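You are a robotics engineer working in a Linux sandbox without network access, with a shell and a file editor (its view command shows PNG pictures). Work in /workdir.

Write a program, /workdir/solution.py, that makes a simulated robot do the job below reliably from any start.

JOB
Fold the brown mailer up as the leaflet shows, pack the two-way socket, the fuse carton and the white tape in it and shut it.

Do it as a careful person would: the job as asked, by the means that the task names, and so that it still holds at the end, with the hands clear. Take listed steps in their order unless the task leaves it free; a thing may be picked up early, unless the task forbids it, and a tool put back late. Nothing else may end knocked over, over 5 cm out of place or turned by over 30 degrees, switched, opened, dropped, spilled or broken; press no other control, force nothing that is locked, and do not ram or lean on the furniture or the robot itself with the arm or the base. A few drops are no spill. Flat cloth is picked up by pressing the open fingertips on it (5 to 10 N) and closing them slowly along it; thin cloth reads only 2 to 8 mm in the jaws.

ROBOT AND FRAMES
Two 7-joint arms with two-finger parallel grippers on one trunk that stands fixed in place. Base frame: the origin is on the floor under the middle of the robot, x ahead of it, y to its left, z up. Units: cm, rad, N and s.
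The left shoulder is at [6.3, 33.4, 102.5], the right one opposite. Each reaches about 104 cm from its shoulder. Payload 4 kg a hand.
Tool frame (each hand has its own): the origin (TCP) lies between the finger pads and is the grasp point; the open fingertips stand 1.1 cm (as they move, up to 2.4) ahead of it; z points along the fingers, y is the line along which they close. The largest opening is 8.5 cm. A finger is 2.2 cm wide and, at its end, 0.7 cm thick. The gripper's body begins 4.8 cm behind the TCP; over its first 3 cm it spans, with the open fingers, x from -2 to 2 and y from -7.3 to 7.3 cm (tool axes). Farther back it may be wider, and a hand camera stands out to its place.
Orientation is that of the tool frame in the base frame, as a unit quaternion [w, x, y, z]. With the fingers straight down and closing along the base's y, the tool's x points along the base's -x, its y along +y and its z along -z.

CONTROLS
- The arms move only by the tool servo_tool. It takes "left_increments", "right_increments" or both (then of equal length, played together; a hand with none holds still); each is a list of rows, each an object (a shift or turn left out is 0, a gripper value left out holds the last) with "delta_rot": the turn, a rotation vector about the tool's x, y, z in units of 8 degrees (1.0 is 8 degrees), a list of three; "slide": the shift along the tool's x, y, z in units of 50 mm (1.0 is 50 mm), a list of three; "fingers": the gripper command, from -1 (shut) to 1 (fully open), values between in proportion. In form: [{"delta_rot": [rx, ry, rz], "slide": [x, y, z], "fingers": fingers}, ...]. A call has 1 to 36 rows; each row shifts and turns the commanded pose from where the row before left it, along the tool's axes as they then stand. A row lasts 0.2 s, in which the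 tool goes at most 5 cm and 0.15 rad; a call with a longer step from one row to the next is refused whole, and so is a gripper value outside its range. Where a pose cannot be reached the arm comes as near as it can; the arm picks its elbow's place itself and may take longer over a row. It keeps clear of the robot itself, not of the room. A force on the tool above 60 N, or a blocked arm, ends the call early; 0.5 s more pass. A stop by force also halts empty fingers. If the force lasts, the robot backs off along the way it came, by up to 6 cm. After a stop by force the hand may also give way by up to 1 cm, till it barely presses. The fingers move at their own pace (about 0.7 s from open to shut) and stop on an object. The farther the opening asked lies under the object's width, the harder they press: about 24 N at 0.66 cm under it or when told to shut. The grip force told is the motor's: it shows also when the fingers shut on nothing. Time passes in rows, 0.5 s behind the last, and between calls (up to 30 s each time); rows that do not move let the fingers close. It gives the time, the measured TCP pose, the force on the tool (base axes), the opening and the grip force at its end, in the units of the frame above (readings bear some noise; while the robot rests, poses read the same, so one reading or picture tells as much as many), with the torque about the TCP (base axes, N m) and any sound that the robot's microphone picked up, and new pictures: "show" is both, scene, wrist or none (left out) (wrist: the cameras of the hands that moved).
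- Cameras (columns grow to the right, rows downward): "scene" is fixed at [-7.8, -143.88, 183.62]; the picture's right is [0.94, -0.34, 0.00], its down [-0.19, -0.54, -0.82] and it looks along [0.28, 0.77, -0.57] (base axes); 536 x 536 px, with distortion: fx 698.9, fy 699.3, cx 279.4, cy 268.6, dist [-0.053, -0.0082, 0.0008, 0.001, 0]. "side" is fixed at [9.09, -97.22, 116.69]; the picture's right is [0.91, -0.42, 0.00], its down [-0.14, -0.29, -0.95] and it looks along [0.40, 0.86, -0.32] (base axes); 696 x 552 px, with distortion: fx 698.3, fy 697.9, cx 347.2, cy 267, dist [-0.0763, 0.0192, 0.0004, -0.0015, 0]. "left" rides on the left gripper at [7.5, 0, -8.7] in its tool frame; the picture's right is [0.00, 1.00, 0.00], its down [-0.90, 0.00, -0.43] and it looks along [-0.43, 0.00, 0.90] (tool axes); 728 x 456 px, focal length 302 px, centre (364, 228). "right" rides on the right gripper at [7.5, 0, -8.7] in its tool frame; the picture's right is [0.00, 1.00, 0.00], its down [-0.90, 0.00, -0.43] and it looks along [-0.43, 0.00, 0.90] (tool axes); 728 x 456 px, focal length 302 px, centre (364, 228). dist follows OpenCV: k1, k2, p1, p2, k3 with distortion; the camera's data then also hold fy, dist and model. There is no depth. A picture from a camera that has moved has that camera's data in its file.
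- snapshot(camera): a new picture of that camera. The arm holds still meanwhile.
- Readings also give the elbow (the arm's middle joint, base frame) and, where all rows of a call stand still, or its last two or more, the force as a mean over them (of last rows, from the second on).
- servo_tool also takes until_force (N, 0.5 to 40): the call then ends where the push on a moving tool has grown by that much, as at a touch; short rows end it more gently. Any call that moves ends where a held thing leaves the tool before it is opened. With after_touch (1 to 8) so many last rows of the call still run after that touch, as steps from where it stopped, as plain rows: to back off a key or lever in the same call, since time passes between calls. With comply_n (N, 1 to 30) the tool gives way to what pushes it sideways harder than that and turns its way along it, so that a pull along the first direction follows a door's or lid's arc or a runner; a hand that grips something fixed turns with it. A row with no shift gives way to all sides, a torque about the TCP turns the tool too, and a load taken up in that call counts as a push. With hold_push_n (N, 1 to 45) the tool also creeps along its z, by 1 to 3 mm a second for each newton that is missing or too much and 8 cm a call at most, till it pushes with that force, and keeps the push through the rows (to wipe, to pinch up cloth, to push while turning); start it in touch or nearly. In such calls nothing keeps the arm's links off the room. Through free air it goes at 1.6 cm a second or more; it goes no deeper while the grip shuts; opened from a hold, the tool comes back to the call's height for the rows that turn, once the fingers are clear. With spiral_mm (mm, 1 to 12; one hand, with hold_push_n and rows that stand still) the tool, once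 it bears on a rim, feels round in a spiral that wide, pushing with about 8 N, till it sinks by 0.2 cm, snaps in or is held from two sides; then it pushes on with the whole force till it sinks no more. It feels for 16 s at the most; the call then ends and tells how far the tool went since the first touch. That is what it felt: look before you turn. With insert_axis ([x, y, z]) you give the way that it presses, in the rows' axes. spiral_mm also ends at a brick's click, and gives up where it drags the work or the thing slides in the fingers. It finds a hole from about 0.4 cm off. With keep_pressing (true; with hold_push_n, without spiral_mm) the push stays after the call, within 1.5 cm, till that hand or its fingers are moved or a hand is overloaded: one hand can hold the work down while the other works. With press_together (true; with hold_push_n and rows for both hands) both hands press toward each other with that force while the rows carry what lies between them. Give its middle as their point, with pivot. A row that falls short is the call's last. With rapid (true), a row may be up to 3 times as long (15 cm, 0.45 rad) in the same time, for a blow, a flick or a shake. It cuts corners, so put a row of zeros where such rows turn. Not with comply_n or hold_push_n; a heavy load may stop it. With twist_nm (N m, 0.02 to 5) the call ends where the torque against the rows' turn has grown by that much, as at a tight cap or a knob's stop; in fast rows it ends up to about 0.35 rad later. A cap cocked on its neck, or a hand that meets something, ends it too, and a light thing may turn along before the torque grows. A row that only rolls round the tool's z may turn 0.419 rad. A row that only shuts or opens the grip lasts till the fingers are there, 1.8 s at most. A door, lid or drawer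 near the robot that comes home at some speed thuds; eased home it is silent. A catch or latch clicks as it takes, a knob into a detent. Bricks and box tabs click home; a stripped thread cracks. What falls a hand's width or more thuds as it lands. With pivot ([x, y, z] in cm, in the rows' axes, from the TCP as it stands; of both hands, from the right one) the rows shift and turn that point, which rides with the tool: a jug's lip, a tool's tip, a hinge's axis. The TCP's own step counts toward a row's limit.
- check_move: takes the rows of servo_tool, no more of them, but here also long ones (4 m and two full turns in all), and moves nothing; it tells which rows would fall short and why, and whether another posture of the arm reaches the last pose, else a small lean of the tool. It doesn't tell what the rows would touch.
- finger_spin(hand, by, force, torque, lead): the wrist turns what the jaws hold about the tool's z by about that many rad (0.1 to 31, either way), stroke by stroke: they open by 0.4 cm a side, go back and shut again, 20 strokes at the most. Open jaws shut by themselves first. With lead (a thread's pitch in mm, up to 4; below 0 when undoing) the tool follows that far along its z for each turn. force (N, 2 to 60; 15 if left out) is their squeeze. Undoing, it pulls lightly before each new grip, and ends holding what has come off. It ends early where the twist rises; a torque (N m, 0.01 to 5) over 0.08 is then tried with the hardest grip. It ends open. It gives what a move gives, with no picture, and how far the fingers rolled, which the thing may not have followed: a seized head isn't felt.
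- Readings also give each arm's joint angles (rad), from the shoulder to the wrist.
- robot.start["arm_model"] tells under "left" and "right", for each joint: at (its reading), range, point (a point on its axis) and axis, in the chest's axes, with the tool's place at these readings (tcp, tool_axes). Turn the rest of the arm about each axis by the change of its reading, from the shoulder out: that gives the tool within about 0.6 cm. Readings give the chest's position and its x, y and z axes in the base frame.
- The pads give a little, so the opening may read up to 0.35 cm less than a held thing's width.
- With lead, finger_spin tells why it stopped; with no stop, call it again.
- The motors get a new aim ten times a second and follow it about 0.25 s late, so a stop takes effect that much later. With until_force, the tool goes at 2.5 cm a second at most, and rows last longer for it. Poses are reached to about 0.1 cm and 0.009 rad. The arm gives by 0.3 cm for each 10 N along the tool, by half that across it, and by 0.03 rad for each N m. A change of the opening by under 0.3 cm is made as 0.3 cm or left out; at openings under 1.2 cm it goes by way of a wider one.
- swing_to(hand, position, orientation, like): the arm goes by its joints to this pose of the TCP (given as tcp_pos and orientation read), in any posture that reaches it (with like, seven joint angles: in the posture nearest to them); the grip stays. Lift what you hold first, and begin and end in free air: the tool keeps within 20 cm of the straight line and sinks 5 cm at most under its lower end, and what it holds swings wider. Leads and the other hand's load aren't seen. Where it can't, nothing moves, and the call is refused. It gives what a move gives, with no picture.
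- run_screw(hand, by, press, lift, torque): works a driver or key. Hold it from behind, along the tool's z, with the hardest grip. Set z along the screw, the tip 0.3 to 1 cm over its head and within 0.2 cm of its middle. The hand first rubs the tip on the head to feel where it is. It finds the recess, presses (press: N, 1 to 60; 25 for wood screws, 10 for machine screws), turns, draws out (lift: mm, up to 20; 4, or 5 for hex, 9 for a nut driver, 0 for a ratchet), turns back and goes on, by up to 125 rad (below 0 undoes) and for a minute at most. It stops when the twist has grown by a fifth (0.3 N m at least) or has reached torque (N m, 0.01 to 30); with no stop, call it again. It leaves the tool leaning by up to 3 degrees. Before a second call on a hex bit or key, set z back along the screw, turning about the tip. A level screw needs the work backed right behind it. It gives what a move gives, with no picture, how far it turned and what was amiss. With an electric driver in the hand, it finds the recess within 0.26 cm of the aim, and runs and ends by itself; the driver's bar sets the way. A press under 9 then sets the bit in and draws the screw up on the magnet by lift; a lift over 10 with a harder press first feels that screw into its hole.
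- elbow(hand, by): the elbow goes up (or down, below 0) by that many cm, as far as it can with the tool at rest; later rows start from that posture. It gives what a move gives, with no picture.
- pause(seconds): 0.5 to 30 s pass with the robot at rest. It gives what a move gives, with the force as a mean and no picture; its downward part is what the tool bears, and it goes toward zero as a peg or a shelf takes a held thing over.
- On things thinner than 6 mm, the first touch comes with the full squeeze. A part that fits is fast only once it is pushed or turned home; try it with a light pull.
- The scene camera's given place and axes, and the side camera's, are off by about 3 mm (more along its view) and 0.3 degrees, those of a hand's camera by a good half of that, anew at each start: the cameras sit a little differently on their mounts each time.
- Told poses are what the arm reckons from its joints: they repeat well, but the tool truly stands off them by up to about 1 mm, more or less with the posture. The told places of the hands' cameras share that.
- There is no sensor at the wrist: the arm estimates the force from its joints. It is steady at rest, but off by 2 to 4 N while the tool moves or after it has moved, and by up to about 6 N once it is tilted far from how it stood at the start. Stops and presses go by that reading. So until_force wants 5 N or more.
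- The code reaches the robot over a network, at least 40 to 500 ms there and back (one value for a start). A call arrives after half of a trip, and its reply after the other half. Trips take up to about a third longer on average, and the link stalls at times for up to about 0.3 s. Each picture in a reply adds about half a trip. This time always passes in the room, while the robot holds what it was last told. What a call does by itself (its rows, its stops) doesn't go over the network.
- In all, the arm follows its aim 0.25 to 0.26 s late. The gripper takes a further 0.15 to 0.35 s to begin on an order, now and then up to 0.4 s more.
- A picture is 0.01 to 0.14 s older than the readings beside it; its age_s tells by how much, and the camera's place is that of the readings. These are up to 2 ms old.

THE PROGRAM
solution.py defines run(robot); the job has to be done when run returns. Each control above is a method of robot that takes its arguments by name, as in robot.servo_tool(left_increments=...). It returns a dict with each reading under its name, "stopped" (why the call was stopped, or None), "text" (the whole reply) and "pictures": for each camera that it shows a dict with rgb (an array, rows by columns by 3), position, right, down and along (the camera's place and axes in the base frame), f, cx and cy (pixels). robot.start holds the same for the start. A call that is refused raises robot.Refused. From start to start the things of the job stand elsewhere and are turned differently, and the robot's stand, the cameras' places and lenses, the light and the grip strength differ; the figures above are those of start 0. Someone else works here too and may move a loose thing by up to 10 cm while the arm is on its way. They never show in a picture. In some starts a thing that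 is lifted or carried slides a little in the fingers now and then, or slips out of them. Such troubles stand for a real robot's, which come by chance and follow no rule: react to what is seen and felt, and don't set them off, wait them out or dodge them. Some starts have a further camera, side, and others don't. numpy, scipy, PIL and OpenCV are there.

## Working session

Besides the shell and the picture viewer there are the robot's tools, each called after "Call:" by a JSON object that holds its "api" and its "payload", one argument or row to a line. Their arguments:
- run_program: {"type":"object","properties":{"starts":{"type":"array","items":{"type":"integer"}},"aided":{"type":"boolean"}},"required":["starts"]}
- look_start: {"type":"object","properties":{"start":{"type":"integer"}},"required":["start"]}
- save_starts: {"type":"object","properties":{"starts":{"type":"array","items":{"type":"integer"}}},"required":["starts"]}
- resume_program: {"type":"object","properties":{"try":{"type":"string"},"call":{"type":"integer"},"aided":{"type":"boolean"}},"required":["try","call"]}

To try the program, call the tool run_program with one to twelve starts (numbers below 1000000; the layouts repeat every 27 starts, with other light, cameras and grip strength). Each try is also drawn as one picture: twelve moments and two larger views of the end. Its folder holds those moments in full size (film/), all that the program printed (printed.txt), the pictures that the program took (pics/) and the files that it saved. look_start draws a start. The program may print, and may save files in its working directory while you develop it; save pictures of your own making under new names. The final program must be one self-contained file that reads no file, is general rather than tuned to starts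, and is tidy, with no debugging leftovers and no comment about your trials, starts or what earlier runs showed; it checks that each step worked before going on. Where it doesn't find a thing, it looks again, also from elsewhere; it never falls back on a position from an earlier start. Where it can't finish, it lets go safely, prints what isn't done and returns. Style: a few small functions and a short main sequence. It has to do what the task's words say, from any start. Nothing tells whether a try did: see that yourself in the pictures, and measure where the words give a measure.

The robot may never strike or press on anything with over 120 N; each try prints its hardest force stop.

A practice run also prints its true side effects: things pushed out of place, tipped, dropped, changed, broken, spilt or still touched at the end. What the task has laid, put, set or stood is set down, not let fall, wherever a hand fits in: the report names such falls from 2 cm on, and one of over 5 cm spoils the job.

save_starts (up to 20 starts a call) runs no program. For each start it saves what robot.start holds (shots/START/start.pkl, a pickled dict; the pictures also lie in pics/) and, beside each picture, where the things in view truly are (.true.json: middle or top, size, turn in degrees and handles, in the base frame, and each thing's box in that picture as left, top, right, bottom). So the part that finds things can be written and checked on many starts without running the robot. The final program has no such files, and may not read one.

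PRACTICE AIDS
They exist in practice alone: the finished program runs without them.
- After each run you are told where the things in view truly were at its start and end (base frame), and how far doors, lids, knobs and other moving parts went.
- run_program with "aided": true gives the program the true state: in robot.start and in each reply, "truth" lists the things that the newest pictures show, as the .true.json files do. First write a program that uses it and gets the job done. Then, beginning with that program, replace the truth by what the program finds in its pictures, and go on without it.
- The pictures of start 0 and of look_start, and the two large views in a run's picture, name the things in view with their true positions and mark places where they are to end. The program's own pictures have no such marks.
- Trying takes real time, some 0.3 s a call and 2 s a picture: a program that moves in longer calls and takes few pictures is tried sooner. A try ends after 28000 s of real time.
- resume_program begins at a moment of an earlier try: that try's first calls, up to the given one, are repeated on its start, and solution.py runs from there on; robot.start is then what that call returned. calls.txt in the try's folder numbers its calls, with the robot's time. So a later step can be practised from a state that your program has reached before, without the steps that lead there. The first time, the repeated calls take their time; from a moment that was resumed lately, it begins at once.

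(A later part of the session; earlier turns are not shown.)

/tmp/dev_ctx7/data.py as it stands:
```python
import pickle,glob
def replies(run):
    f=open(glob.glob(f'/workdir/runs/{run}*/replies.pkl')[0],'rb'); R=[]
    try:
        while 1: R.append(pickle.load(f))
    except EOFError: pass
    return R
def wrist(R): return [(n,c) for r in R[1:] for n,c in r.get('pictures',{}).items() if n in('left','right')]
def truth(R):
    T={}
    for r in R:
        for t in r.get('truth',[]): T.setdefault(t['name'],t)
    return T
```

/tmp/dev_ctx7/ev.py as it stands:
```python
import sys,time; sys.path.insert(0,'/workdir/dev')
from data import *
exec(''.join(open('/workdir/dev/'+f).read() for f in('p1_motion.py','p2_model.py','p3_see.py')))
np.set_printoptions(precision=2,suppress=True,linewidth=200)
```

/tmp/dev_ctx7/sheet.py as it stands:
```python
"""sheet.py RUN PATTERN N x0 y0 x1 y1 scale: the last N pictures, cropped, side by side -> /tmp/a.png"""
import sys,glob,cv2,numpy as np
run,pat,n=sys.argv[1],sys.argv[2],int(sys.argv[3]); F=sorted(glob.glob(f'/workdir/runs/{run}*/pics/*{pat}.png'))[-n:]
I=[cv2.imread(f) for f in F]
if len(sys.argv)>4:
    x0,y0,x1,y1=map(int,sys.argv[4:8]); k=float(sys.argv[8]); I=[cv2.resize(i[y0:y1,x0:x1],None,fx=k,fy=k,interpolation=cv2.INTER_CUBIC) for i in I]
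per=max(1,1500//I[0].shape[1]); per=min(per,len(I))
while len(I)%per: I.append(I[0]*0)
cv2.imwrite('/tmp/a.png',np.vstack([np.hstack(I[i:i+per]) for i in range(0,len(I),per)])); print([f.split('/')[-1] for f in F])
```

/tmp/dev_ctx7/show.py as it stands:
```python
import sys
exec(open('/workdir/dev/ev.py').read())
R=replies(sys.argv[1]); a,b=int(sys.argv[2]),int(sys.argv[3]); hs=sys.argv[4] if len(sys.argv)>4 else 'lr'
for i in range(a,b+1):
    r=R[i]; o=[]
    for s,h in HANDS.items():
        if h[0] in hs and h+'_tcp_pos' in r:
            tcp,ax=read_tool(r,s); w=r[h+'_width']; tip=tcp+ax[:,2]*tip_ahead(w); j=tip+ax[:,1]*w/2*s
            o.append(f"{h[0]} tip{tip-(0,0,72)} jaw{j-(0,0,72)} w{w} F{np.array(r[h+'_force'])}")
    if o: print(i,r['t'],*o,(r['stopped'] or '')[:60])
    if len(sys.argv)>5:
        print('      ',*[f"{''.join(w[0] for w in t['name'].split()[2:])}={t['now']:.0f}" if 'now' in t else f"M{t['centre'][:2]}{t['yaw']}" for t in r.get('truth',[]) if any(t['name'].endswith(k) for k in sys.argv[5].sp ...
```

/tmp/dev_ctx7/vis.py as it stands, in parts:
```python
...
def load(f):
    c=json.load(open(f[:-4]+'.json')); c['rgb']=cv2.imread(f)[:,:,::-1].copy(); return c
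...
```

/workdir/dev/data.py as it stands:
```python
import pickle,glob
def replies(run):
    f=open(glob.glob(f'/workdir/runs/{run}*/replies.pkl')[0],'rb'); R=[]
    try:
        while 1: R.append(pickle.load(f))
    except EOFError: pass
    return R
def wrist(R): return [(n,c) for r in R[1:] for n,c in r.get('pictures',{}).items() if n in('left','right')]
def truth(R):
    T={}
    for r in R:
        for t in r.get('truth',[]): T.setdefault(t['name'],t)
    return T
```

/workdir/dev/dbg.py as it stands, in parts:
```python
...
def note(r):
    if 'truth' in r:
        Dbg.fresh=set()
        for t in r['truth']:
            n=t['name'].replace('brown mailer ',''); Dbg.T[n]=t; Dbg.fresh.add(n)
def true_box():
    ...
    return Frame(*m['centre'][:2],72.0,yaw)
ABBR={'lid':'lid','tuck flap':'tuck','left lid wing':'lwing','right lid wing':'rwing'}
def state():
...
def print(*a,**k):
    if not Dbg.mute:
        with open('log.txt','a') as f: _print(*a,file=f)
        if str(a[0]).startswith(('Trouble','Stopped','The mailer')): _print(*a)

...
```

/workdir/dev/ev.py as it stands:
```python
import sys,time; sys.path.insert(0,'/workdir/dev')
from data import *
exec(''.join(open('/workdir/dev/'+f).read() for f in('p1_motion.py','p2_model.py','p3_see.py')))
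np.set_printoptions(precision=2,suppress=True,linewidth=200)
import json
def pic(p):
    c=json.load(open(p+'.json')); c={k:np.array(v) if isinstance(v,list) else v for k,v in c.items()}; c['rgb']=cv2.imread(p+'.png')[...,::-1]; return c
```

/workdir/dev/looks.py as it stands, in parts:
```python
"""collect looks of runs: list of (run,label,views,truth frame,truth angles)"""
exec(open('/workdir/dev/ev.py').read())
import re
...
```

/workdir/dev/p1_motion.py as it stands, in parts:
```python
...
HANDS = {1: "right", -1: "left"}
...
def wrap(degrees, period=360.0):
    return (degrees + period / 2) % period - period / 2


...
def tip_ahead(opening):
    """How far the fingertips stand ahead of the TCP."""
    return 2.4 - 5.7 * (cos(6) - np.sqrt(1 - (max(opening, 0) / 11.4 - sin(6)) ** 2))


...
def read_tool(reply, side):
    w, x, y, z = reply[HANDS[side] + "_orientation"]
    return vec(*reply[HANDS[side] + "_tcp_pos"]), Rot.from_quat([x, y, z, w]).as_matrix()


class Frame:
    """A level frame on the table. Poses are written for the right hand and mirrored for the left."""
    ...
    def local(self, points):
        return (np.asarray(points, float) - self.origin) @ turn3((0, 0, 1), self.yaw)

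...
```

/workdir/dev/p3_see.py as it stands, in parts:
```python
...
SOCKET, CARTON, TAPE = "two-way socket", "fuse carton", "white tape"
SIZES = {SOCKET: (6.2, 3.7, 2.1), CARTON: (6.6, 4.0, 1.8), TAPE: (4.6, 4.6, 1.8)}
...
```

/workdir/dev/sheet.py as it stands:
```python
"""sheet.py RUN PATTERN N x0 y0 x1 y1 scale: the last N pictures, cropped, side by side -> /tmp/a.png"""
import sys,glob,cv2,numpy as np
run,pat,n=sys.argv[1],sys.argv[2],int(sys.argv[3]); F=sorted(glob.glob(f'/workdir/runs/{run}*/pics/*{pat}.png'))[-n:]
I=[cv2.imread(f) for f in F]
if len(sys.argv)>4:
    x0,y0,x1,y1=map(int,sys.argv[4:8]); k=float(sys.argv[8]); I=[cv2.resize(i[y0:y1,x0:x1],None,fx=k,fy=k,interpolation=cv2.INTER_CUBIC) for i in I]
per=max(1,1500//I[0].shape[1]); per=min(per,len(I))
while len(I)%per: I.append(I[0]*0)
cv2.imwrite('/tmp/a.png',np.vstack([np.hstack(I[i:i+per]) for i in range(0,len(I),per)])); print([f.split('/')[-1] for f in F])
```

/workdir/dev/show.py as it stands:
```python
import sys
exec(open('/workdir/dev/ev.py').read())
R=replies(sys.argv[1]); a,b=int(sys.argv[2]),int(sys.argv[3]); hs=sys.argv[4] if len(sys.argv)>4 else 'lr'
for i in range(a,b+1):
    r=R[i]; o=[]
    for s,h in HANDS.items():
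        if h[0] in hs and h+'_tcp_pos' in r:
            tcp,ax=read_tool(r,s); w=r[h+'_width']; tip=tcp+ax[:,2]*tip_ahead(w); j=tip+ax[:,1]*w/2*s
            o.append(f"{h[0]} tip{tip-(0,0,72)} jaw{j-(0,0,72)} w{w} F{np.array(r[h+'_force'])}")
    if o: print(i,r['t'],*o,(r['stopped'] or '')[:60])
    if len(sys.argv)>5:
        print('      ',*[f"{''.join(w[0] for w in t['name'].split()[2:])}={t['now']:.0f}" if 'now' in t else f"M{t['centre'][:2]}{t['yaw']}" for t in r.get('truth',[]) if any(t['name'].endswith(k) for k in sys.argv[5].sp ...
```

```bash
cd /workdir; tail -8 runs/055_start1/log.txt | cut -c1-250; python3 dev/show.py 055_start1 419 431 lr "mailer,lid,tuck flap,wing" | sed 's/ jaw\[[^]]*\]//g' | cut -c1-200; grep -n -i "force\|side eff" runs/055_start1/printed.txt | head
```

```text
#353 LOOK ok lid:-11 0.80 fit  e(0.00,0.02,0.6) box  e(-0.40,0.02,0.0) M(0.0,0.4) y0 lfe=90 liw=94 lwing=-3 low=90 lwt=85 rbe=90 rfe=90 riw=93 row=90 rwt=87
#372 LOOK ok lid:4 tuck:57 0.79 fit  e(0.00,0.07,-0.2) box  e(-0.30,-0.18,-1.0) M(-0.2,0.3) y1 lbe=90 lfe=90 liw=94 lwing=-3 low=90 lwt=85 rfe=90 riw=93 row=90 rwt=86
#391 LOOK ok lid:2 rw:92 0.80 fit  e(-0.10,0.02,0.4) box  e(-0.30,-0.18,-1.0) M(-0.2,0.3) y1 lbe=90 lfe=90 liw=94 lwing=-3 low=90 lwt=85 rfe=90 riw=93 rwing=92 row=90 rwt=86
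#410 LOOK ok lid:4 lw:92 0.83 fit  e(0.05,0.02,1.0) box  e(-0.30,0.02,1.0) M(0.0,0.3) y-1 lfe=90 liw=95 lwing=92 low=90 lwt=85 rbe=90 rfe=90 riw=93 rwing=91 row=90 rwt=86
Trouble: stopped in row 5 (left hand): the force on the tool passed its limit at 60 N (the readings are from after the stop); the commanded pose is now the measured one
#432 LOOK BAD lid:35 tuck:65 0.91 fit  e(-0.10,0.02,1.2) box  e(-0.10,0.02,1.2) M(0.0,-1.5) y1 lbe=90 lfe=90 liw=95 lwing=92 low=90 lwt=85 rfe=90 riw=93 rwing=91 row=90 rwt=86
#460 LOOK ok lid:90 tuck:90 0.89 fit  e(-0.05,0.22,1.0) box  e(-0.20,0.02,1.2) M(0.0,0.2) y-1 lfe=90 liw=95 lwing=92 low=90 lwt=84 rbe=90 rfe=90 riw=94 rwing=91 row=90 rwt=86
The mailer is folded, packed and shut.
419 1331.2 r tip[ 52.79 -10.43   6.31] w0.0 F[ 0.4 -0.6 17.3] l tip[55.27  1.   13.88] w8.51 F[1.9 1.2 0. ] 
       M[53.3, -0.1]-91.0 tf=62 l=3 rlw=91 llw=92
420 1335.5 r tip[ 52.79 -10.42   6.3 ] w0.0 F[ 0.5 -0.3 16.8] l tip[49.    0.76 11.42] w8.51 F[3.1 1.1 3.4] 
       M[53.2, -0.1]-90.0 tf=62 rlw=91 l=46 llw=92
421 1337.1 r tip[ 52.79 -10.43   6.29] w0.0 F[ 0.5 -0.6 17. ] l tip[50.48  0.81 12.71] w7.75 F[ 2.2  3.6 12. ] 
       M[53.2, -0.1]-90.0 tf=71 rlw=91 l=36 llw=92
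422 1341.6 r tip[ 52.8  -10.46   6.28] w0.0 F[ 0.5 -0.9 17. ] l tip[51.6   0.82 11.09] w5.83 F[ 2.9  2.5 10.3] 
       M[53.2, -0.1]-90.0 tf=110 rlw=91 l=37 llw=92
423 1344.7 r tip[ 52.79 -10.46   6.28] w0.0 F[ 0.7 -0.7 16.8] l tip[50.42  0.81  8.76] w5.93 F[ 4.6  0.6 14.4] 
       M[53.2, -0.1]-90.0 tf=108 rlw=91 l=55 llw=92
424 1346.5 r tip[ 52.74 -10.47   6.3 ] w0.0 F[ 0.5 -0.5  3.6] l tip[49.92  0.88  8.8 ] w5.4 F[0.4 2.1 4.9] stopped in row 5 (left hand): the force on the tool passed i
       M[53.1, -0.1]-90.0 tf=101 rlw=91 l=59 llw=92
425 1348.2 r tip[ 52.54 -10.48  14.62] w0.0 F[2.2 0.5 1.5] l tip[49.9   0.87  8.78] w5.43 F[0.2 2.2 4.4] 
       M[53.2, -0.1]-90.0 tf=100 l=59 llw=92 rlw=91
426 1351.0 r tip[ 52.57 -10.48  14.57] w0.0 F[2.3 0.4 1.8] l tip[46.68  0.78 17.36] w6.99 F[ 1.5  0.  -0.7] 
       M[51.5, -0.1]-89.0 tf=64 rlw=91 l=32 llw=92
427 1356.7 r tip[ 50.   -27.01  11.94] w0.0 F[ 1.9 -1.2  1.3] l tip[46.69  0.77 17.32] w6.99 F[ 1.1  0.2 -0.1] 
       M[51.5, -0.1]-89.0 tf=64 l=32 llw=92 rlw=91
428 1362.9 r tip[ 50.06 -27.03  11.93] w0.0 F[ 1.9 -0.6  1.6] l tip[50.1  26.85 11.7 ] w0.0 F[ 0.6 -1.2  1. ] 
       M[51.5, -0.1]-89.0 llw=92 rlw=91
429 1368.7 r tip[ 58.02 -16.97  29.88] w0.0 F[0.3 0.4 2.2] l tip[58.15 16.9  30.04] w0.0 F[1.  2.1 1.9] 
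       M[51.5, -0.1]-89.0 rlw=91 llw=92 tf=64 l=32
       M[51.5, -0.1]-89.0 rlw=91 llw=92 tf=64 l=32
       M[51.5, -0.1]-89.0 rlw=91 llw=92 tf=64 l=32
1:Trouble: stopped in row 5 (left hand): the force on the tool passed its limit at 60 N (the readings are from after the stop); the commanded pose is now the measured one
```

```bash
cd /workdir; cat > /tmp/q.py <<'E'
import sys
exec(open('/workdir/dev/ev.py').read())
import glob,os,re
for d in sys.argv[1:]:
    R=replies(d); T={}
    on=False
    for i,r in enumerate(R):
        for t in r.get('truth',[]): T[t['name'].replace('brown mailer ','')]=t
        if 'left_tcp_pos' not in r or 'lid' not in T: continue
        tcp,ax=read_tool(r,-1); w=r['left_width']; tip=tcp+ax[:,2]*tip_ahead(w)
        m=T['brown mailer']; b=Frame(*m['centre'][:2],72,m['yaw'])
        if T['left lid wing']['now']>80 and T['right lid wing']['now']>80 and abs(b.local(tip)[0])<4 and tip[2]<72+15 and w>4 and r['right_force'][2]>2:
            print(d[4:],i,b.local(tip),f"w{w:.1f}",np.array(r['left_force']),f"lid {T['lid']['now']:.0f} tuck {T['tuck flap']['now']:.0f} wings {T['left lid wing']['now']:.0f} {T['right lid wing']['now']:.0f}",f"M{m['centre'][:2]}{m['yaw']}",(r['stopped'] or '')[:30])
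E
python3 /tmp/q.py 055_start1 055_start14 055_start16 055_start0
```

```text
start1 419 [-1.13  1.95 13.88] w8.5 [1.9 1.2 0. ] lid 3 tuck 62 wings 92 91 M[53.3, -0.1]-91.0 
start1 420 [-0.86 -4.2  11.42] w8.5 [3.1 1.1 3.4] lid 46 tuck 62 wings 92 91 M[53.2, -0.1]-90.0 
start1 421 [-0.91 -2.72 12.71] w7.8 [ 2.2  3.6 12. ] lid 36 tuck 71 wings 92 91 M[53.2, -0.1]-90.0 
start1 422 [-0.92 -1.6  11.09] w5.8 [ 2.9  2.5 10.3] lid 37 tuck 110 wings 92 91 M[53.2, -0.1]-90.0 
start1 423 [-0.91 -2.78  8.76] w5.9 [ 4.6  0.6 14.4] lid 55 tuck 108 wings 92 91 M[53.2, -0.1]-90.0 
start1 424 [-0.98 -3.18  8.8 ] w5.4 [0.4 2.1 4.9] lid 59 tuck 101 wings 92 91 M[53.1, -0.1]-90.0 stopped in row 5 (left hand): 
start1 441 [-1.05  1.73 13.91] w8.5 [-1.5  0.2  1.6] lid 44 tuck 78 wings 92 91 M[51.5, -0.1]-89.0 
start1 442 [-0.94 -4.33 11.41] w8.5 [ 2.3 -1.5  2.3] lid 47 tuck 64 wings 92 91 M[51.6, -0.1]-89.0 
start1 443 [-0.95 -3.21 11.73] w6.9 [-0.5  0.   1.6] lid 47 tuck 64 wings 92 91 M[51.6, -0.1]-89.0 
start1 445 [-0.97 -2.62  8.27] w4.0 [-0.7 -2.5  4.1] lid 66 tuck 117 wings 92 91 M[51.6, -0.1]-89.0 
start1 446 [-0.91 -4.92  9.66] w7.3 [4.1 0.8 3.5] lid 63 tuck 104 wings 92 91 M[51.6, -0.1]-89.0 
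start1 447 [-0.94 -5.73  6.57] w7.6 [1.2 0.  2.4] lid 89 tuck 91 wings 92 91 M[51.6, -0.1]-89.0 
start1 448 [-0.94 -5.72  6.56] w7.6 [1.3 0.1 1.6] lid 89 tuck 91 wings 92 91 M[51.6, -0.1]-89.0 
start1 449 [-0.97 -5.65 12.48] w7.6 [ 1.1 -1.1  0. ] lid 89 tuck 91 wings 92 91 M[51.6, -0.1]-89.0 Traceback (most recent call last):
  File "/tmp/q.py", line 12, in <module>
    if T['left lid wing']['now']>80 and T['right lid wing']['now']>80 and abs(b.local(tip)[0])<4 and tip[2]<72+15 and w>4 and r['right_force'][2]>2:
       ~^^^^^^^^^^^^^^^^^
KeyError: 'left lid wing'
```

```bash
cd /workdir; sed -i "s/or 'lid' not in T: continue/or 'lid' not in T or 'left lid wing' not in T or 'right lid wing' not in T: continue/" /tmp/q.py; cp /tmp/q.py dev/lid.py; python3 /tmp/q.py 055_start14 055_start16 055_start0 054_start3 054_start7 054_start19 054_start0 | cut -c1-130
```

```text
start14 494 [-1.04  1.93 13.79] w8.5 [2.3 0.4 1. ] lid 2 tuck 64 wings 93 92 M[53.2, -1.1]-90.0 
start14 495 [-1.09 -4.21 11.44] w8.5 [ 1.6 -0.6  5.3] lid 46 tuck 62 wings 93 92 M[53.2, -1.1]-90.0 
start14 496 [-0.99 -2.69 12.68] w7.8 [ 2.5 -0.7 11.1] lid 35 tuck 72 wings 93 92 M[53.2, -1.1]-90.0 
start14 497 [-0.98 -1.59 11.04] w5.9 [ 6.6 -0.1  8.5] lid 37 tuck 110 wings 93 92 M[53.2, -1.1]-90.0 
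start14 498 [-1.   -2.74  8.65] w5.9 [ 4.7 -1.8 12. ] lid 55 tuck 109 wings 93 92 M[53.2, -1.1]-90.0 
start14 499 [-0.98 -4.77 10.25] w8.5 [ 1.9  0.8 12.8] lid 56 tuck 55 wings 93 92 M[53.1, -1.1]-90.0 
start14 500 [-1.01 -4.91  9.5 ] w8.4 [-1.3  2.4 10.9] lid 60 tuck 58 wings 93 92 M[53.1, -1.2]-90.0 stopped in row 12 (left hand):
start14 501 [-1.   -4.93  9.47] w8.4 [-0.9  2.  10.6] lid 60 tuck 58 wings 93 92 M[53.1, -1.2]-90.0 
start14 523 [-0.98  1.9  13.93] w8.5 [-1.7 -0.6  4.6] lid 47 tuck 74 wings 93 92 M[52.1, -1.0]-89.0 
start14 524 [-1.01 -4.12 11.3 ] w8.5 [ 1.3 -0.3  2.7] lid 47 tuck 64 wings 93 92 M[52.1, -1.0]-89.0 
start14 525 [-1.02 -2.53 12.71] w7.6 [ 0.3 -0.1 12.1] lid 35 tuck 75 wings 93 92 M[52.1, -1.0]-89.0 
start14 526 [-0.97 -2.01 10.17] w4.2 [-4.  -0.7  3.8] lid 54 tuck 114 wings 93 92 M[52.2, -1.0]-89.0 
start14 527 [-0.99 -2.62  8.1 ] w4.2 [-1.7  0.2  5.3] lid 66 tuck 116 wings 93 92 M[52.2, -1.0]-89.0 
start14 528 [-1.01 -4.93  9.47] w7.6 [-0.2 -0.2  2.5] lid 64 tuck 105 wings 93 92 M[52.2, -1.0]-89.0 
start14 529 [-1.   -5.58  6.43] w7.6 [-1.1 -0.1  7. ] lid 90 tuck 90 wings 93 92 M[52.2, -1.0]-89.0 
start14 530 [-0.91 -5.58  6.41] w7.6 [-0.6  0.   6.4] lid 90 tuck 90 wings 93 92 M[52.2, -0.9]-89.0 
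start14 531 [-0.93 -5.56 12.33] w7.6 [-0.7 -2.8 -0.3] lid 90 tuck 90 wings 93 92 M[52.2, -0.9]-89.0 
start16 451 [-1.08  2.17 13.84] w8.5 [0.4 2.3 0.1] lid 0 tuck 67 wings 93 91 M[53.1, 0.0]-90.0 
start16 452 [-0.99 -4.09 11.44] w8.5 [0.4 2.1 2.6] lid 46 tuck 67 wings 93 91 M[53.1, 0.0]-90.0 
start16 453 [-0.92 -3.12 11.71] w6.9 [-0.2  2.   3.4] lid 47 tuck 66 wings 93 91 M[53.1, 0.0]-90.0 
start16 454 [-0.97 -1.74 10.44] w4.2 [-2.3  1.8  2.9] lid 48 tuck 117 wings 93 91 M[53.1, 0.1]-90.0 
start16 456 [-0.92 -2.51  8.3 ] w4.2 [-1.4  2.   2. ] lid 64 tuck 118 wings 93 91 M[53.1, 0.1]-90.0 
start16 457 [-0.95 -4.85  9.64] w7.6 [0.  0.7 1.5] lid 63 tuck 105 wings 93 91 M[53.1, 0.1]-90.0 
start16 458 [-0.94 -5.47  6.51] w7.4 [0.5 2.5 2.7] lid 89 tuck 90 wings 93 91 M[53.1, 0.1]-90.0 
start16 459 [-0.95 -5.47  6.52] w7.4 [-0.2  2.3  2.3] lid 89 tuck 90 wings 93 91 M[53.1, 0.1]-90.0 
start16 460 [-0.9  -5.54 12.36] w7.4 [ 0.7  1.4 -1.2] lid 89 tuck 90 wings 93 91 M[53.1, 0.1]-90.0 
start0 428 [-0.95  1.92 13.82] w8.5 [1.8 3.9 0.1] lid 3 tuck 63 wings 96 89 M[53.2, 0.0]-90.0 
start0 429 [-0.92 -4.13 11.43] w8.5 [1.6 3.1 2.8] lid 47 tuck 63 wings 96 89 M[53.1, 0.0]-90.0 
start0 430 [-0.91 -2.68 12.76] w7.8 [ 0.1  4.7 10.7] lid 36 tuck 72 wings 96 89 M[53.1, 0.0]-90.0 
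start0 431 [-0.89 -1.52 11.06] w5.8 [ 1.2  2.4 10.3] lid 37 tuck 112 wings 96 89 M[53.1, 0.0]-90.0 
start0 434 [-0.97 -4.84  9.66] w7.7 [1.  2.2 1.7] lid 64 tuck 105 wings 96 89 M[53.0, 0.0]-90.0 
start0 435 [-0.91 -5.53  6.55] w7.7 [-0.9  0.4  4.1] lid 90 tuck 90 wings 96 89 M[53.0, 0.0]-90.0 
start0 436 [-0.92 -5.52  6.56] w7.7 [-0.2  0.5  3.3] lid 90 tuck 90 wings 96 89 M[53.0, 0.0]-90.0 
start0 437 [-0.96 -5.42 12.45] w7.6 [-0.2  0.9 -2.9] lid 90 tuck 90 wings 96 89 M[53.0, 0.0]-90.0 
```

```bash
cd /workdir; grep -v "pick\|find_spot\|put_in\|look_for\|in hand" runs/055_start14/log.txt | cut -c1-190 | head -32; grep -h "^prise" runs/05[45]*/log.txt | tr '\n' ';'
```

```text
#10 read_scene (47.4,-3.2,-124) e(-0.10,-0.10,-0.4) edge 36 two-(81.6,-22.7,196) fuse(61.6,-31.4,96) whit(68.5,31.7,-10)
#30 read_scene (47.5,-3.2,-124) e(-0.05,-0.10,-0.4) edge 36 two-(71.5,-28.1,196) fuse(61.6,-31.4,96) whit(68.6,31.7,-10)
#50 read_scene (47.5,-3.1,-124) e(0.00,-0.05,-0.4) edge 36 two-(71.5,-28.1,196) fuse(61.5,-31.4,96) whit(68.8,37.3,-10)
#58 slide_blank (47.5,-3.1,-124)(44.4,-0.0,-90)(44.4,-0.0,-90)
#66 read_scene (44.6,0.0,-92) e(-0.10,-0.10,0.0) edge 36 two-(71.5,-28.1,196) fuse(61.6,-31.4,96) whit(68.8,37.2,-10)
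#74 slide_blank (44.6,0.0,-92)(44.0,-0.0,-90)(44.0,-0.0,-90)
#82 read_scene (44.4,-0.1,-91) e(0.05,0.05,-0.4) edge 36 two-(71.5,-28.1,196) fuse(61.6,-31.4,96) whit(68.8,37.2,-10)
prise -0.52 -0.15
#107 LOOK ok lid:0 front:93 rfe:-27 lfe:-31 0.97 fit  e(0.07,-0.00,0.4) box  e(-0.03,0.10,1.0) M(0.0,0.0) y0 fw=92 lfe=-29 rfe=-29
prise -0.48 0.00
Trouble: the finger missed a panel's edge
#127 LOOK BAD lid:17 back:-11 lw:12 rbe:6 lbe:8 0.95 fit  e(0.17,0.12,0.2) box  e(0.07,-0.28,1.0) M(0.2,-0.1) y-1 fw=92 lfe=-29 rfe=-29
prise -0.14 -0.01
#167 LOOK ok lid:2 back:89 lw:14 rbe:-20 lbe:-22 0.95 fit  e(0.07,0.07,-0.2) box  e(0.17,-0.33,1.0) M(-0.2,-0.2) y-1 lbe=-21 lfe=-29 lwing=14 rbe=-21 rfe=-29
#191 LOOK ok lid:-15 front:77 rfe:88 rbe:88 0.93 fit  e(0.07,-0.03,-0.6) box  e(0.07,-0.33,1.0) M(-0.3,-0.1) y-1 lfe=-29 lwing=14 rbe=87 rfe=85
#224 LOOK ok lid:-14 front:93 lfe:88 lbe:88 lw:-3 0.97 fit  e(0.12,0.07,-0.2) box  e(0.17,-0.33,1.0) M(-0.3,-0.2) y-1 lbe=87 lfe=90 lwing=-2 rfe=84
prise -0.41 -0.01
#246  r e(0.09,0.15,0.28) F(1,0,7) w0.97 l e(0.05,0.10,1.24) F(-4,-1,22) M(-0.4,-0.4) tilt1 riw=100 rwt=80 heard: click, click
pressed M(-0.4,-0.3) y0 bw=88 fw=89 lid=-14 rbe=90 rfe=90 riw=92 row=90 rwt=88
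#267 LOOK ok lid:-14 ro:91 rt:90 ri:90 0.96 fit  e(0.17,-0.01,-0.2) box  e(0.27,-0.01,0.0) M(-0.4,-0.3) y0 lbe=87 lfe=90 lwing=-2 rfe=90 riw=92 row=90 rwt=87
prise -0.12 -0.06
Trouble: the tabs did not click
#311 LOOK BAD lid:-12 lo:8 lt:249 li:95 0.93 fit  e(-0.13,0.16,-0.8) box  e(-0.13,0.16,-0.8) M(1.2,-0.7) y-4 lfe=77 liw=15 lwing=-2 rbe=90 rfe=90 riw=92 row=90 rwt=87
prise -0.54 0.00
#333  l e(-0.07,0.09,0.25) F(-2,-1,8) w0.97 r e(-0.07,0.04,1.25) F(1,-2,22) M(0.4,0.3) bw=89 fw=89 liw=100 lwt=80 heard: click, click
pressed M(0.4,0.3) y-0 bw=89 fw=89 lbe=90 lfe=90 liw=90 lwing=-2 low=90 lwt=91 lid=-13 rwt=87
#349 LOOK ok lid:-12 lo:93 lt:90 li:90 0.94 fit  e(0.13,0.02,0.6) box  e(-0.27,-0.08,0.2) M(0.4,0.3) y-0 lbe=90 lfe=90 liw=90 lwing=-2 low=90 lwt=90 rfe=90 riw=92 row=90 rwt=87
#361 LOOK ok lid:-12 0.90 fit  e(0.15,0.00,0.0) box  e(-0.30,0.00,0.0) M(-1.6,9.4) y5 lbe=90 lfe=90 liw=91 lwing=-2 low=90 lwt=88 rfe=90 riw=92 row=90 rwt=87
#428 LOOK ok lid:-12 0.81 fit  e(0.10,0.00,0.4) box  e(-0.30,0.00,0.0) M(0.0,0.3) y0 lfe=90 liw=91 lwing=-2 low=90 lwt=88 rbe=90 rfe=90 riw=92 row=90 rwt=87
#447 LOOK ok lid:3 tuck:57 0.76 fit  e(0.10,0.05,0.4) box  e(-0.10,0.00,0.0) M(0.0,0.1) y0 lbe=90 lfe=90 liw=91 lwing=-2 low=90 lwt=88 rfe=90 riw=93 row=90 rwt=87
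#466 LOOK ok lid:3 rw:92 0.78 fit  e(0.10,0.10,0.8) box  e(-0.10,0.00,0.0) M(0.0,0.1) y0 lbe=90 lfe=90 liw=92 lwing=-2 low=90 lwt=88 rfe=90 riw=93 rwing=94 row=90 rwt=87
#485 LOOK ok lid:1 lw:92 0.81 fit  e(-0.10,0.10,0.4) box  e(-0.20,0.10,0.0) M(0.1,0.2) y0 lfe=90 liw=92 lwing=93 low=90 lwt=88 rbe=90 rfe=90 riw=93 rwing=93 row=90 rwt=86
prise -0.05 -0.18;prise -0.13 -0.06;prise -0.18 -0.11;prise 0.04 -0.18;prise -0.17 -0.24;prise 0.23 -0.04;prise 0.14 -0.02;prise -0.13 -0.02;prise -0.52 -0.15;prise -0.48 0.00;prise -0.14 -0.01;prise -0.41 -0.01;prise -0.12 -0.06;prise -0.54 0.00;prise -0.52 -0.21;prise 0.36 -0.01;prise -0.05 -0.11;prise -0.12 -0.09;
```

```bash
cd /workdir; python3 dev/show.py 055_start14 112 121 lr "mailer,left lid wing" | sed 's/ tip\[[^]]*\]//g' | cut -c1-200;  python3 dev/show.py 055_start14 272 290 lr "mailer,left outer wall,left inner wall,left wall top" | sed 's/ tip\[[^]]*\]//g'| cut -c1-200
```

```text
112 244.5 r jaw[63.37 -6.    1.18] w0.0 F[-0.4  1.6  0.2] l jaw[41.67 31.27 12.  ] w8.53 F[ 0.7 -2.6  3.1] 
       M[44.7, -0.1]-91.0 llw=0
113 245.9 r jaw[63.4  -5.95  0.24] w0.0 F[-6.8 -2.5 19.9] l jaw[41.63 31.27 12.03] w8.53 F[ 0.7 -2.5  3.1] 
       M[44.7, -0.1]-91.0 llw=0
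114 246.7 r jaw[63.4  -5.95  0.24] w0.0 F[ 0.4 -0.1 16.3] l jaw[41.64 31.27 12.02] w8.53 F[ 0.8 -2.6  3.1] 
       M[44.7, -0.1]-91.0 llw=0
115 249.2 r jaw[63.4  -5.95  0.24] w0.0 F[ 0.7  0.1 16.1] l jaw[63.33 15.4   0.8 ] w8.53 F[-0.6 -1.   0.4] 
       M[44.7, -0.1]-91.0 llw=0
116 251.4 r jaw[63.41 -5.95  0.24] w0.0 F[ 0.7  0.  16.3] l jaw[63.43 13.74  0.01] w8.53 F[0.3 2.1 5.8] 
       M[44.7, -0.1]-91.0 llw=-0
117 255.0 r jaw[63.4  -5.95  0.24] w0.0 F[ 0.6  0.  16.4] l jaw[63.39 12.62  3.12] w8.53 F[ 1.1 -2.2 -1.7] 
       M[44.7, -0.1]-91.0 llw=0
118 258.6 r jaw[63.4  -5.95  0.24] w0.0 F[ 0.6  0.  16.4] l jaw[63.38 12.61  3.1 ] w8.53 F[ 1.1 -2.3 -1.7] 
       M[44.7, -0.1]-91.0 llw=0
119 260.4 r jaw[63.4  -5.95  0.24] w0.0 F[ 0.6  0.  16.4] l jaw[63.35 15.38  3.11] w8.53 F[ 1.7 -3.8  1. ] 
       M[44.7, -0.1]-91.0 llw=0
120 261.8 r jaw[63.3  -6.46  8.41] w0.0 F[ 1.3  1.  -0.7] l jaw[63.37 15.39  3.04] w8.53 F[ 1.8 -3.5  1.3] 
       M[44.6, -0.2]-91.0 llw=0
121 264.1 r jaw[63.32 -6.46  8.37] w0.0 F[1.1 1.3 0. ] l jaw[63.42 16.55 12.04] w8.53 F[ 0.7 -1.9 -0.2] 
       M[44.6, -0.2]-91.0 llw=0
272 741.2 r jaw[44.01 -3.32  1.22] w0.0 F[ 1.2  1.9 -0.7] l jaw[41.64 31.07 12.02] w8.53 F[ 0.  -1.1  1.6] 
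       M[44.4, -0.2]-90.0
273 742.6 r jaw[44.03 -3.37  0.24] w0.0 F[-3.6 -4.5 24.9] l jaw[41.61 31.06 12.04] w8.53 F[ 0.  -1.1  1.6] 
       M[44.4, -0.2]-90.0
274 743.4 r jaw[44.03 -3.38  0.24] w0.0 F[ 0.9 -0.2 21.2] l jaw[41.62 31.07 12.03] w8.53 F[ 0.  -1.2  1.6] 
       M[44.4, -0.2]-90.0
275 745.1 r jaw[44.03 -3.38  0.24] w0.0 F[ 1.  -0.2 21.5] l jaw[43.84 23.92  0.8 ] w8.53 F[ 0.6 -0.6  0.3] 
       M[44.4, -0.2]-90.0 liw=0 lwt=0 low=1
276 747.5 r jaw[44.03 -3.38  0.24] w0.0 F[ 1.  -0.4 21.5] l jaw[43.88 22.66  0.01] w8.56 F[-0.5 10.4  6. ] 
       M[44.4, -0.2]-90.0 liw=0 lwt=0 low=0
277 754.7 r jaw[44.04 -3.44  0.24] w0.0 F[-1.8  0.  20.7] l jaw[43.86 19.09  5.39] w8.53 F[-0.4  0.3 -0.9] 
       M[44.4, -0.4]-90.0 liw=36 lwt=13 low=10
278 758.3 r jaw[44.04 -3.44  0.24] w0.0 F[-1.8  0.1 20.6] l jaw[43.87 19.08  5.38] w8.53 F[-0.3  0.5 -0.8] 
       M[44.4, -0.4]-90.0 liw=36 lwt=13 low=10
279 760.7 r jaw[44.04 -3.44  0.24] w0.0 F[-1.8  0.  20.6] l jaw[43.88 24.01  5.4 ] w8.53 F[ 0.  -3.7  0.2] 
       M[44.4, -0.4]-90.0 liw=16 lwt=-0 low=0
280 763.5 r jaw[44.04 -3.43  0.24] w0.0 F[-1.7  0.  20.6] l jaw[41.63 26.6  12.05] w0.0 F[-1.8 -3.2  0. ] 
       M[44.4, -0.4]-90.0
281 764.9 r jaw[44.04 -3.43  0.24] w0.0 F[-1.4  0.3 19.8] l jaw[41.72 26.66 12.05] w0.0 F[-1.5 -0.8  0.3] 
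       M[44.4, -0.4]-90.0
282 767.1 r jaw[44.04 -3.43  0.24] w0.0 F[-1.6 -0.1 20.3] l jaw[43.82 23.6   0.97] w0.0 F[ 1.4 -0.7  1.4] 
       M[44.4, -0.4]-90.0 liw=16 lwt=-0
283 773.5 r jaw[44.05 -3.77  0.25] w0.0 F[ 1.4 -3.5 21.2] l jaw[43.95  7.52 10.77] w5.4 F[ 0.7 -1.6  1.4] 
       M[44.5, -1.7]-91.0 low=0
284 780.3 r jaw[44.05 -3.75  0.25] w0.0 F[ 1.4 -3.1 21.2] l jaw[43.95  6.99  3.34] w2.59 F[-1.3 -0.6  0.7] 
       M[44.6, -1.7]-91.0 low=0 lwt=-1
285 782.8 r jaw[44.05 -3.74  0.25] w0.0 F[ 1.4 -3.1 21.2] l jaw[44.47  8.61  3.11] w0.84 F[ 0.2 -2.   2.1] 
       M[44.6, -1.7]-91.0 low=0 lwt=-1
286 783.9 r jaw[43.98 -3.53  4.09] w0.0 F[ 0.3  1.8 -0.5] l jaw[44.57  8.79  3.12] w0.65 F[ 1.2 -0.1  0.8] stopped in row 3 (left hand): the held thing left the tool; 
       M[44.3, -1.4]-93.0 low=0 lwt=-1
287 785.1 r jaw[43.84 -3.48 10.3 ] w0.0 F[ 1.1  3.9 -0.3] l jaw[44.49  8.79  3.14] w0.65 F[0.4 0.  0.3] 
       M[44.2, -1.3]-93.0 low=0 lwt=-1 liw=15
288 788.3 r jaw[47.39  1.68 10.94] w0.0 F[-1.9  1.9  0.2] l jaw[44.48  8.79  3.13] w0.65 F[-0.7 -0.1  1.6] 
       M[44.2, -1.3]-93.0 low=0 lwt=-1 liw=15
289 789.5 r jaw[47.48  9.39  8.18] w0.0 F[-0.7  1.7  1.8] l jaw[44.49  8.79  3.13] w0.65 F[-0.6 -0.2  1.6] 
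       M[44.2, -1.3]-93.0 low=0 lwt=-1 liw=15
290 794.3 r jaw[47.34  9.47  6.35] w0.0 F[-2.8  3.7  9.7] l jaw[44.53  8.79  2.51] w0.65 F[-0.8  0.8  2.5] 
       M[44.2, -1.3]-93.0 low=0 lwt=-1 liw=15
```

```bash
cd /workdir; cat > dev/prs.py <<'E'
import sys
exec(open('/workdir/dev/ev.py').read())
import glob,os,re
for pat in sys.argv[1:]:
  for d in sorted(glob.glob(f'/workdir/runs/{pat}*')):
    R=replies(os.path.basename(d)); C=[l.split()[-1] for l in open(d+'/calls.txt')]
    for i,r in enumerate(R[:-4]):
        if i>2 and 'left_tcp_pos' in r and 't' in R[i-1] and 3<r['t']-R[i-1]['t']<4.2 and np.allclose(r['left_tcp_pos'],R[i-1].get('left_tcp_pos',0),atol=0.1) and np.allclose(r['right_tcp_pos'],R[i-1]['right_tcp_pos'],atol=0.1):
            for s,h in HANDS.items():
                if r[h+'_width']>8.3 and 76<r[h+'_tcp_pos'][2]<80 and abs(r[h+'_tcp_pos'][1])>12:
                    def g(q):
                        T={t['name'].replace('brown mailer ',''):t for t in q.get('truth',[])}
                        return ' '.join(f"{T[h+' '+n]['now']:3.0f}" if h+' '+n in T else '  ?' for n in('outer wall','wall top','inner wall'))
                    m=[t for t in R[i-2]['truth'] if t['name']=='brown mailer'][0]; b=Frame(*m['centre'][:2],72,m['yaw'])
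                    def j(q):
                        tcp,ax=read_tool(q,s); w=q[h+'_width']; return b.local(tcp+ax[:,2]*tip_ahead(w)+ax[:,1]*w/2*s)
                    print(os.path.basename(d),i,h[0],j(R[i-2]),np.array(R[i-2][h+'_force']),j(r),np.array(r[h+'_force']),g(r),'|',g(R[i+1]))
E
python3 dev/prs.py 054 055
```

```text
054_start0 198 r [22.83 -0.64 -0.02] [  1.4 -16.3   5.6] [19.27 -0.73  5.48] [-0.7 -2.9  2.6]  -0  12  53 |   0   0  26
054_start0 241 l [-23.17  -0.89   0.09] [ 0.3 17.3  7.5] [-19.83  -0.96   5.6 ] [-2.2  8.7  4.7]  -0   8  52 |   0   0  26
054_start19 251 r [22.85 -0.64  0.  ] [ -1.1 -14.6   4.9] [19.22 -0.66  5.45] [-0.5 -2.   0.8]   6  12  44 |   0   0  22
054_start19 289 l [-23.18  -1.03   0.  ] [-2.1 14.   7.1] [-19.75  -1.07   5.6 ] [-2.1  7.2  7.1]  -0   8  51 |   0  -0  25
054_start3 218 r [23.14 -1.17  0.03] [ -0.3 -18.7   4.3] [19.71 -1.18  5.65] [-7.2 -6.4  6.1]  -0   7  55 |   0   0  28
054_start3 256 l [-22.85  -0.73  -0.01] [2.3 8.7 6. ] [-19.56  -0.81   5.42] [0.6 4.2 2.7]  -0  15  47 |   0   3  24
054_start7 210 r [22.89 -0.46 -0.01] [ -1.8 -12.2   4.9] [19.46 -0.49  5.45] [-1.9 -3.5  3. ]  -0  12  52 |   0   0  26
054_start7 248 l [-22.82  -0.85  -0.05] [-2.1 13.5  4.3] [-19.29  -0.95   5.44] [-2.   3.   2.6]  -0  13  51 |   0   0  26
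055_start0 199 r [22.89 -0.72 -0.01] [  1.1 -15.1   2.9] [19.33 -0.67  5.4 ] [ 0.7 -0.8  0.9]   8  10  43 |   0   0  20
055_start0 237 l [-23.12  -0.88   0.08] [ 1.  18.4  6.8] [-19.64  -0.98   5.59] [-1.6  9.2  3.8]  -0   8  53 |   0   0  27
055_start1 201 r [23.22 -1.17  0.  ] [  1.1 -18.7   5.2] [19.77 -1.19  5.65] [-1.4 -7.6  7.4]  -0   8  53 |   0   0  27
055_start1 239 l [-22.93  -0.8   -0.02] [-0.4 13.   5.5] [-19.37  -0.82   5.38] [-0.2  4.  -0.6]  11  13  37 |   0   0  17
055_start14 235 r [22.91 -0.28  0.02] [ 1.2 -4.4  4.7] [19.79 -0.26  5.5 ] [ 1.6 -2.3  5. ]  -0  14  46 |   0   2  21
055_start14 278 l [-22.86  -0.52   0.01] [-0.5 10.4  6. ] [-19.28  -0.53   5.38] [-0.3  0.5 -0.8]  10  13  36 |   0  -0  16
055_start14 322 l [-22.6   -0.63   0.03] [-1.1  5.7  3.7] [-19.39  -0.75   5.4 ] [ 1.5  1.9 -0.9]  11  12  37 |   0   0  17
055_start16 237 l [-22.94  -0.64   0.01] [ 1.3 14.6  4. ] [-19.39  -0.73   5.48] [0.4 5.4 1.7]  -0  12  52 |   0   0  26
```

```bash
cd /workdir; python3 - <<'E'
import re,glob,numpy as np,collections
D=collections.defaultdict(list)
for f in glob.glob('runs/04[5-9]*/log.txt')+glob.glob('runs/05*/log.txt'):
    for l in open(f):
        m=re.match(r'#\d+ LOOK ok (.*?) (\d\.\d\d) fit +e\((.*?)\) box +e\((.*?)\)',l)
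        if m: D[re.sub(r':-?\d+','',m[1])].append(eval(m[3])+eval(m[4]))
np.set_printoptions(precision=2,suppress=True)
for k,v in D.items():
    v=np.array(v); print(f'{k:24}',len(v),'fit',v[:,:3].mean(0),v[:,:3].std(0),'box',v[:,3:].mean(0),v[:,3:].std(0))
E
```

```text
lid front rfe lfe        4 fit [-0.04 -0.05  0.1 ] [0.09 0.15 0.46] box [-0.02  0.08 -0.75] [0.04 0.04 1.09]
lid back lw rbe lbe      4 fit [-0.09 -0.02  0.3 ] [0.1  0.13 0.3 ] box [ 0.11  0.18 -0.25] [0.05 0.33 0.83]
lid front rfe rbe        4 fit [ 0.05 -0.06  0.2 ] [0.06 0.14 0.55] box [0.05 0.04 0.15] [0.06 0.23 0.75]
lid front lfe lbe lw     4 fit [-0.03 -0.03  0.35] [0.12 0.15 0.33] box [0.07 0.07 0.15] [0.06 0.26 0.75]
lid ro rt ri             4 fit [ 0.1  -0.08  0.1 ] [0.05 0.18 0.3 ] box [-0.06  0.01 -0.1 ] [0.19 0.04 0.17]
lid lo lt li             4 fit [0.02 0.04 0.5 ] [0.18 0.18 0.46] box [-0.29 -0.08 -0.05] [0.11 0.1  0.22]
lid                      8 fit [ 0.04 -0.09  0.2 ] [0.09 0.27 0.26] box [-0.28 -0.02  0.  ] [0.08 0.08 0.  ]
lid tuck                 8 fit [-0.02 -0.06  0.35] [0.11 0.24 0.37] box [-0.09 -0.05  0.07] [0.12 0.08 0.57]
lid rw                   4 fit [ 0.04 -0.    0.5 ] [0.08 0.17 0.17] box [-0.12 -0.07 -0.25] [0.11 0.1  0.43]
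lid lw                   4 fit [-0.01 -0.08  0.4 ] [0.09 0.21 0.37] box [-0.2   0.03  0.25] [0.07 0.05 0.43]
```

```bash
cd /workdir; cat > dev/items.py <<'E'
import sys
exec(open('/workdir/dev/ev.py').read())
import glob,os,re
for pat in sys.argv[1:]:
  for d in sorted(glob.glob(f'/workdir/runs/{pat}*')):
    R=replies(os.path.basename(d)); L=[int(m) for m in re.findall(r'#(\d+) look_for',open(d+'/log.txt').read())]
    T={}; o=[]
    for i,r in enumerate(R):
        for t in r.get('truth',[]): T[t['name']]=t
        if i in L[-2:]:
            m=T['brown mailer']; b=Frame(*m['centre'][:2],72,m['yaw'])
            o.append(' '.join(f"{n.split()[-1][:4]}({b.local(T[n]['centre'])[0]:.1f},{b.local(T[n]['centre'])[1]:.1f},{0 if n==TAPE else wrap(T[n]['yaw']-b.yaw-90,180):.0f})" for n in SIZES if abs(b.local(T[n]['centre'])[0])<10))
    print(os.path.basename(d),' | '.join(o))
E
python3 dev/items.py 054 055; grep -A1 "#385" runs/055_start16/log.txt | cut -c1-100; python3 dev/show.py 055_start16 383 384 x "tuck flap,lid"; python3 - <<'E'
import json,glob
for f in glob.glob('/workdir/shots/0/pics/*scene*.true.json'):
    t=json.load(open(f)); t=t if isinstance(t,list) else t['things']
    for x in t:
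        if 'now' not in x and ('mailer' in x['name'] or 'place' in str(x) or 'end' in str(x.keys())): print(x)
E
```

```text
#385 LOOK BAD lid:4 tuck:94 0.72 fit  e(0.10,-0.04,0.0) box  e(0.00,0.06,0.0) M(0.1,-0.0) y0 lfe=90 
#404 LOOK ok lid:0 tuck:59 0.75 fit  e(0.10,0.06,0.8) box  e(-0.10,0.06,0.0) M(0.1,0.1) y0 lbe=90 lf
       tf=62 l=-0
       tf=62 l=-0
{'name': 'brown mailer', 'centre': [31.0, -16.2, 72.1], 'size': [19.6, 11.3, 0.3], 'yaw': -93.0, 'tilt': 0, 'foot_top_z': [72.0, 72.3], 'box': [222, 307, 286, 364]}
{'name': 'brown mailer inside', 'top': [31.4, -16.2, 72.3], 'size': [15.2, 8.6], 'yaw': -93.0}Traceback (most recent call last):
  File "/workdir/dev/items.py", line 6, in <module>
    R=replies(os.path.basename(d)); L=[int(m) for m in re.findall(r'#(\d+) look_for',open(d+'/log.txt').read())]
                                                                                     ~~~~^^^^^^^^^^^^^^
FileNotFoundError: [Errno 2] No such file or directory: '/workdir/runs/054_start0/log.txt'
```

```bash
cd /workdir; python3 dev/items.py 055; python3 dev/sheet.py 055_start16 "38[34]_*" 2
```

```text
055_start0 sock(5.7,0.4,-2) cart(-5.1,0.4,1) | sock(6.3,0.4,0) cart(-5.4,0.4,1) tape(0.2,-0.2,0)
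055_start1 sock(5.5,-0.1,-2) cart(-5.4,0.5,1) | sock(5.9,-0.1,-1) cart(-5.7,0.5,1) tape(0.0,0.3,0)
055_start14 sock(5.5,0.1,-1) cart(-5.3,0.0,1) | sock(5.9,0.1,0) cart(-5.6,0.0,1) tape(0.1,-0.1,0)
055_start16 sock(5.5,-0.2,-1) cart(-5.4,-0.2,1) | sock(6.1,-0.2,-1) cart(-5.8,-0.2,1) tape(0.1,-0.0,0)
055_start21 Traceback (most recent call last):
  File "/workdir/dev/sheet.py", line 7, in <module>
    per=max(1,1500//I[0].shape[1]); per=min(per,len(I))
                    ~^^^
IndexError: list index out of range
```

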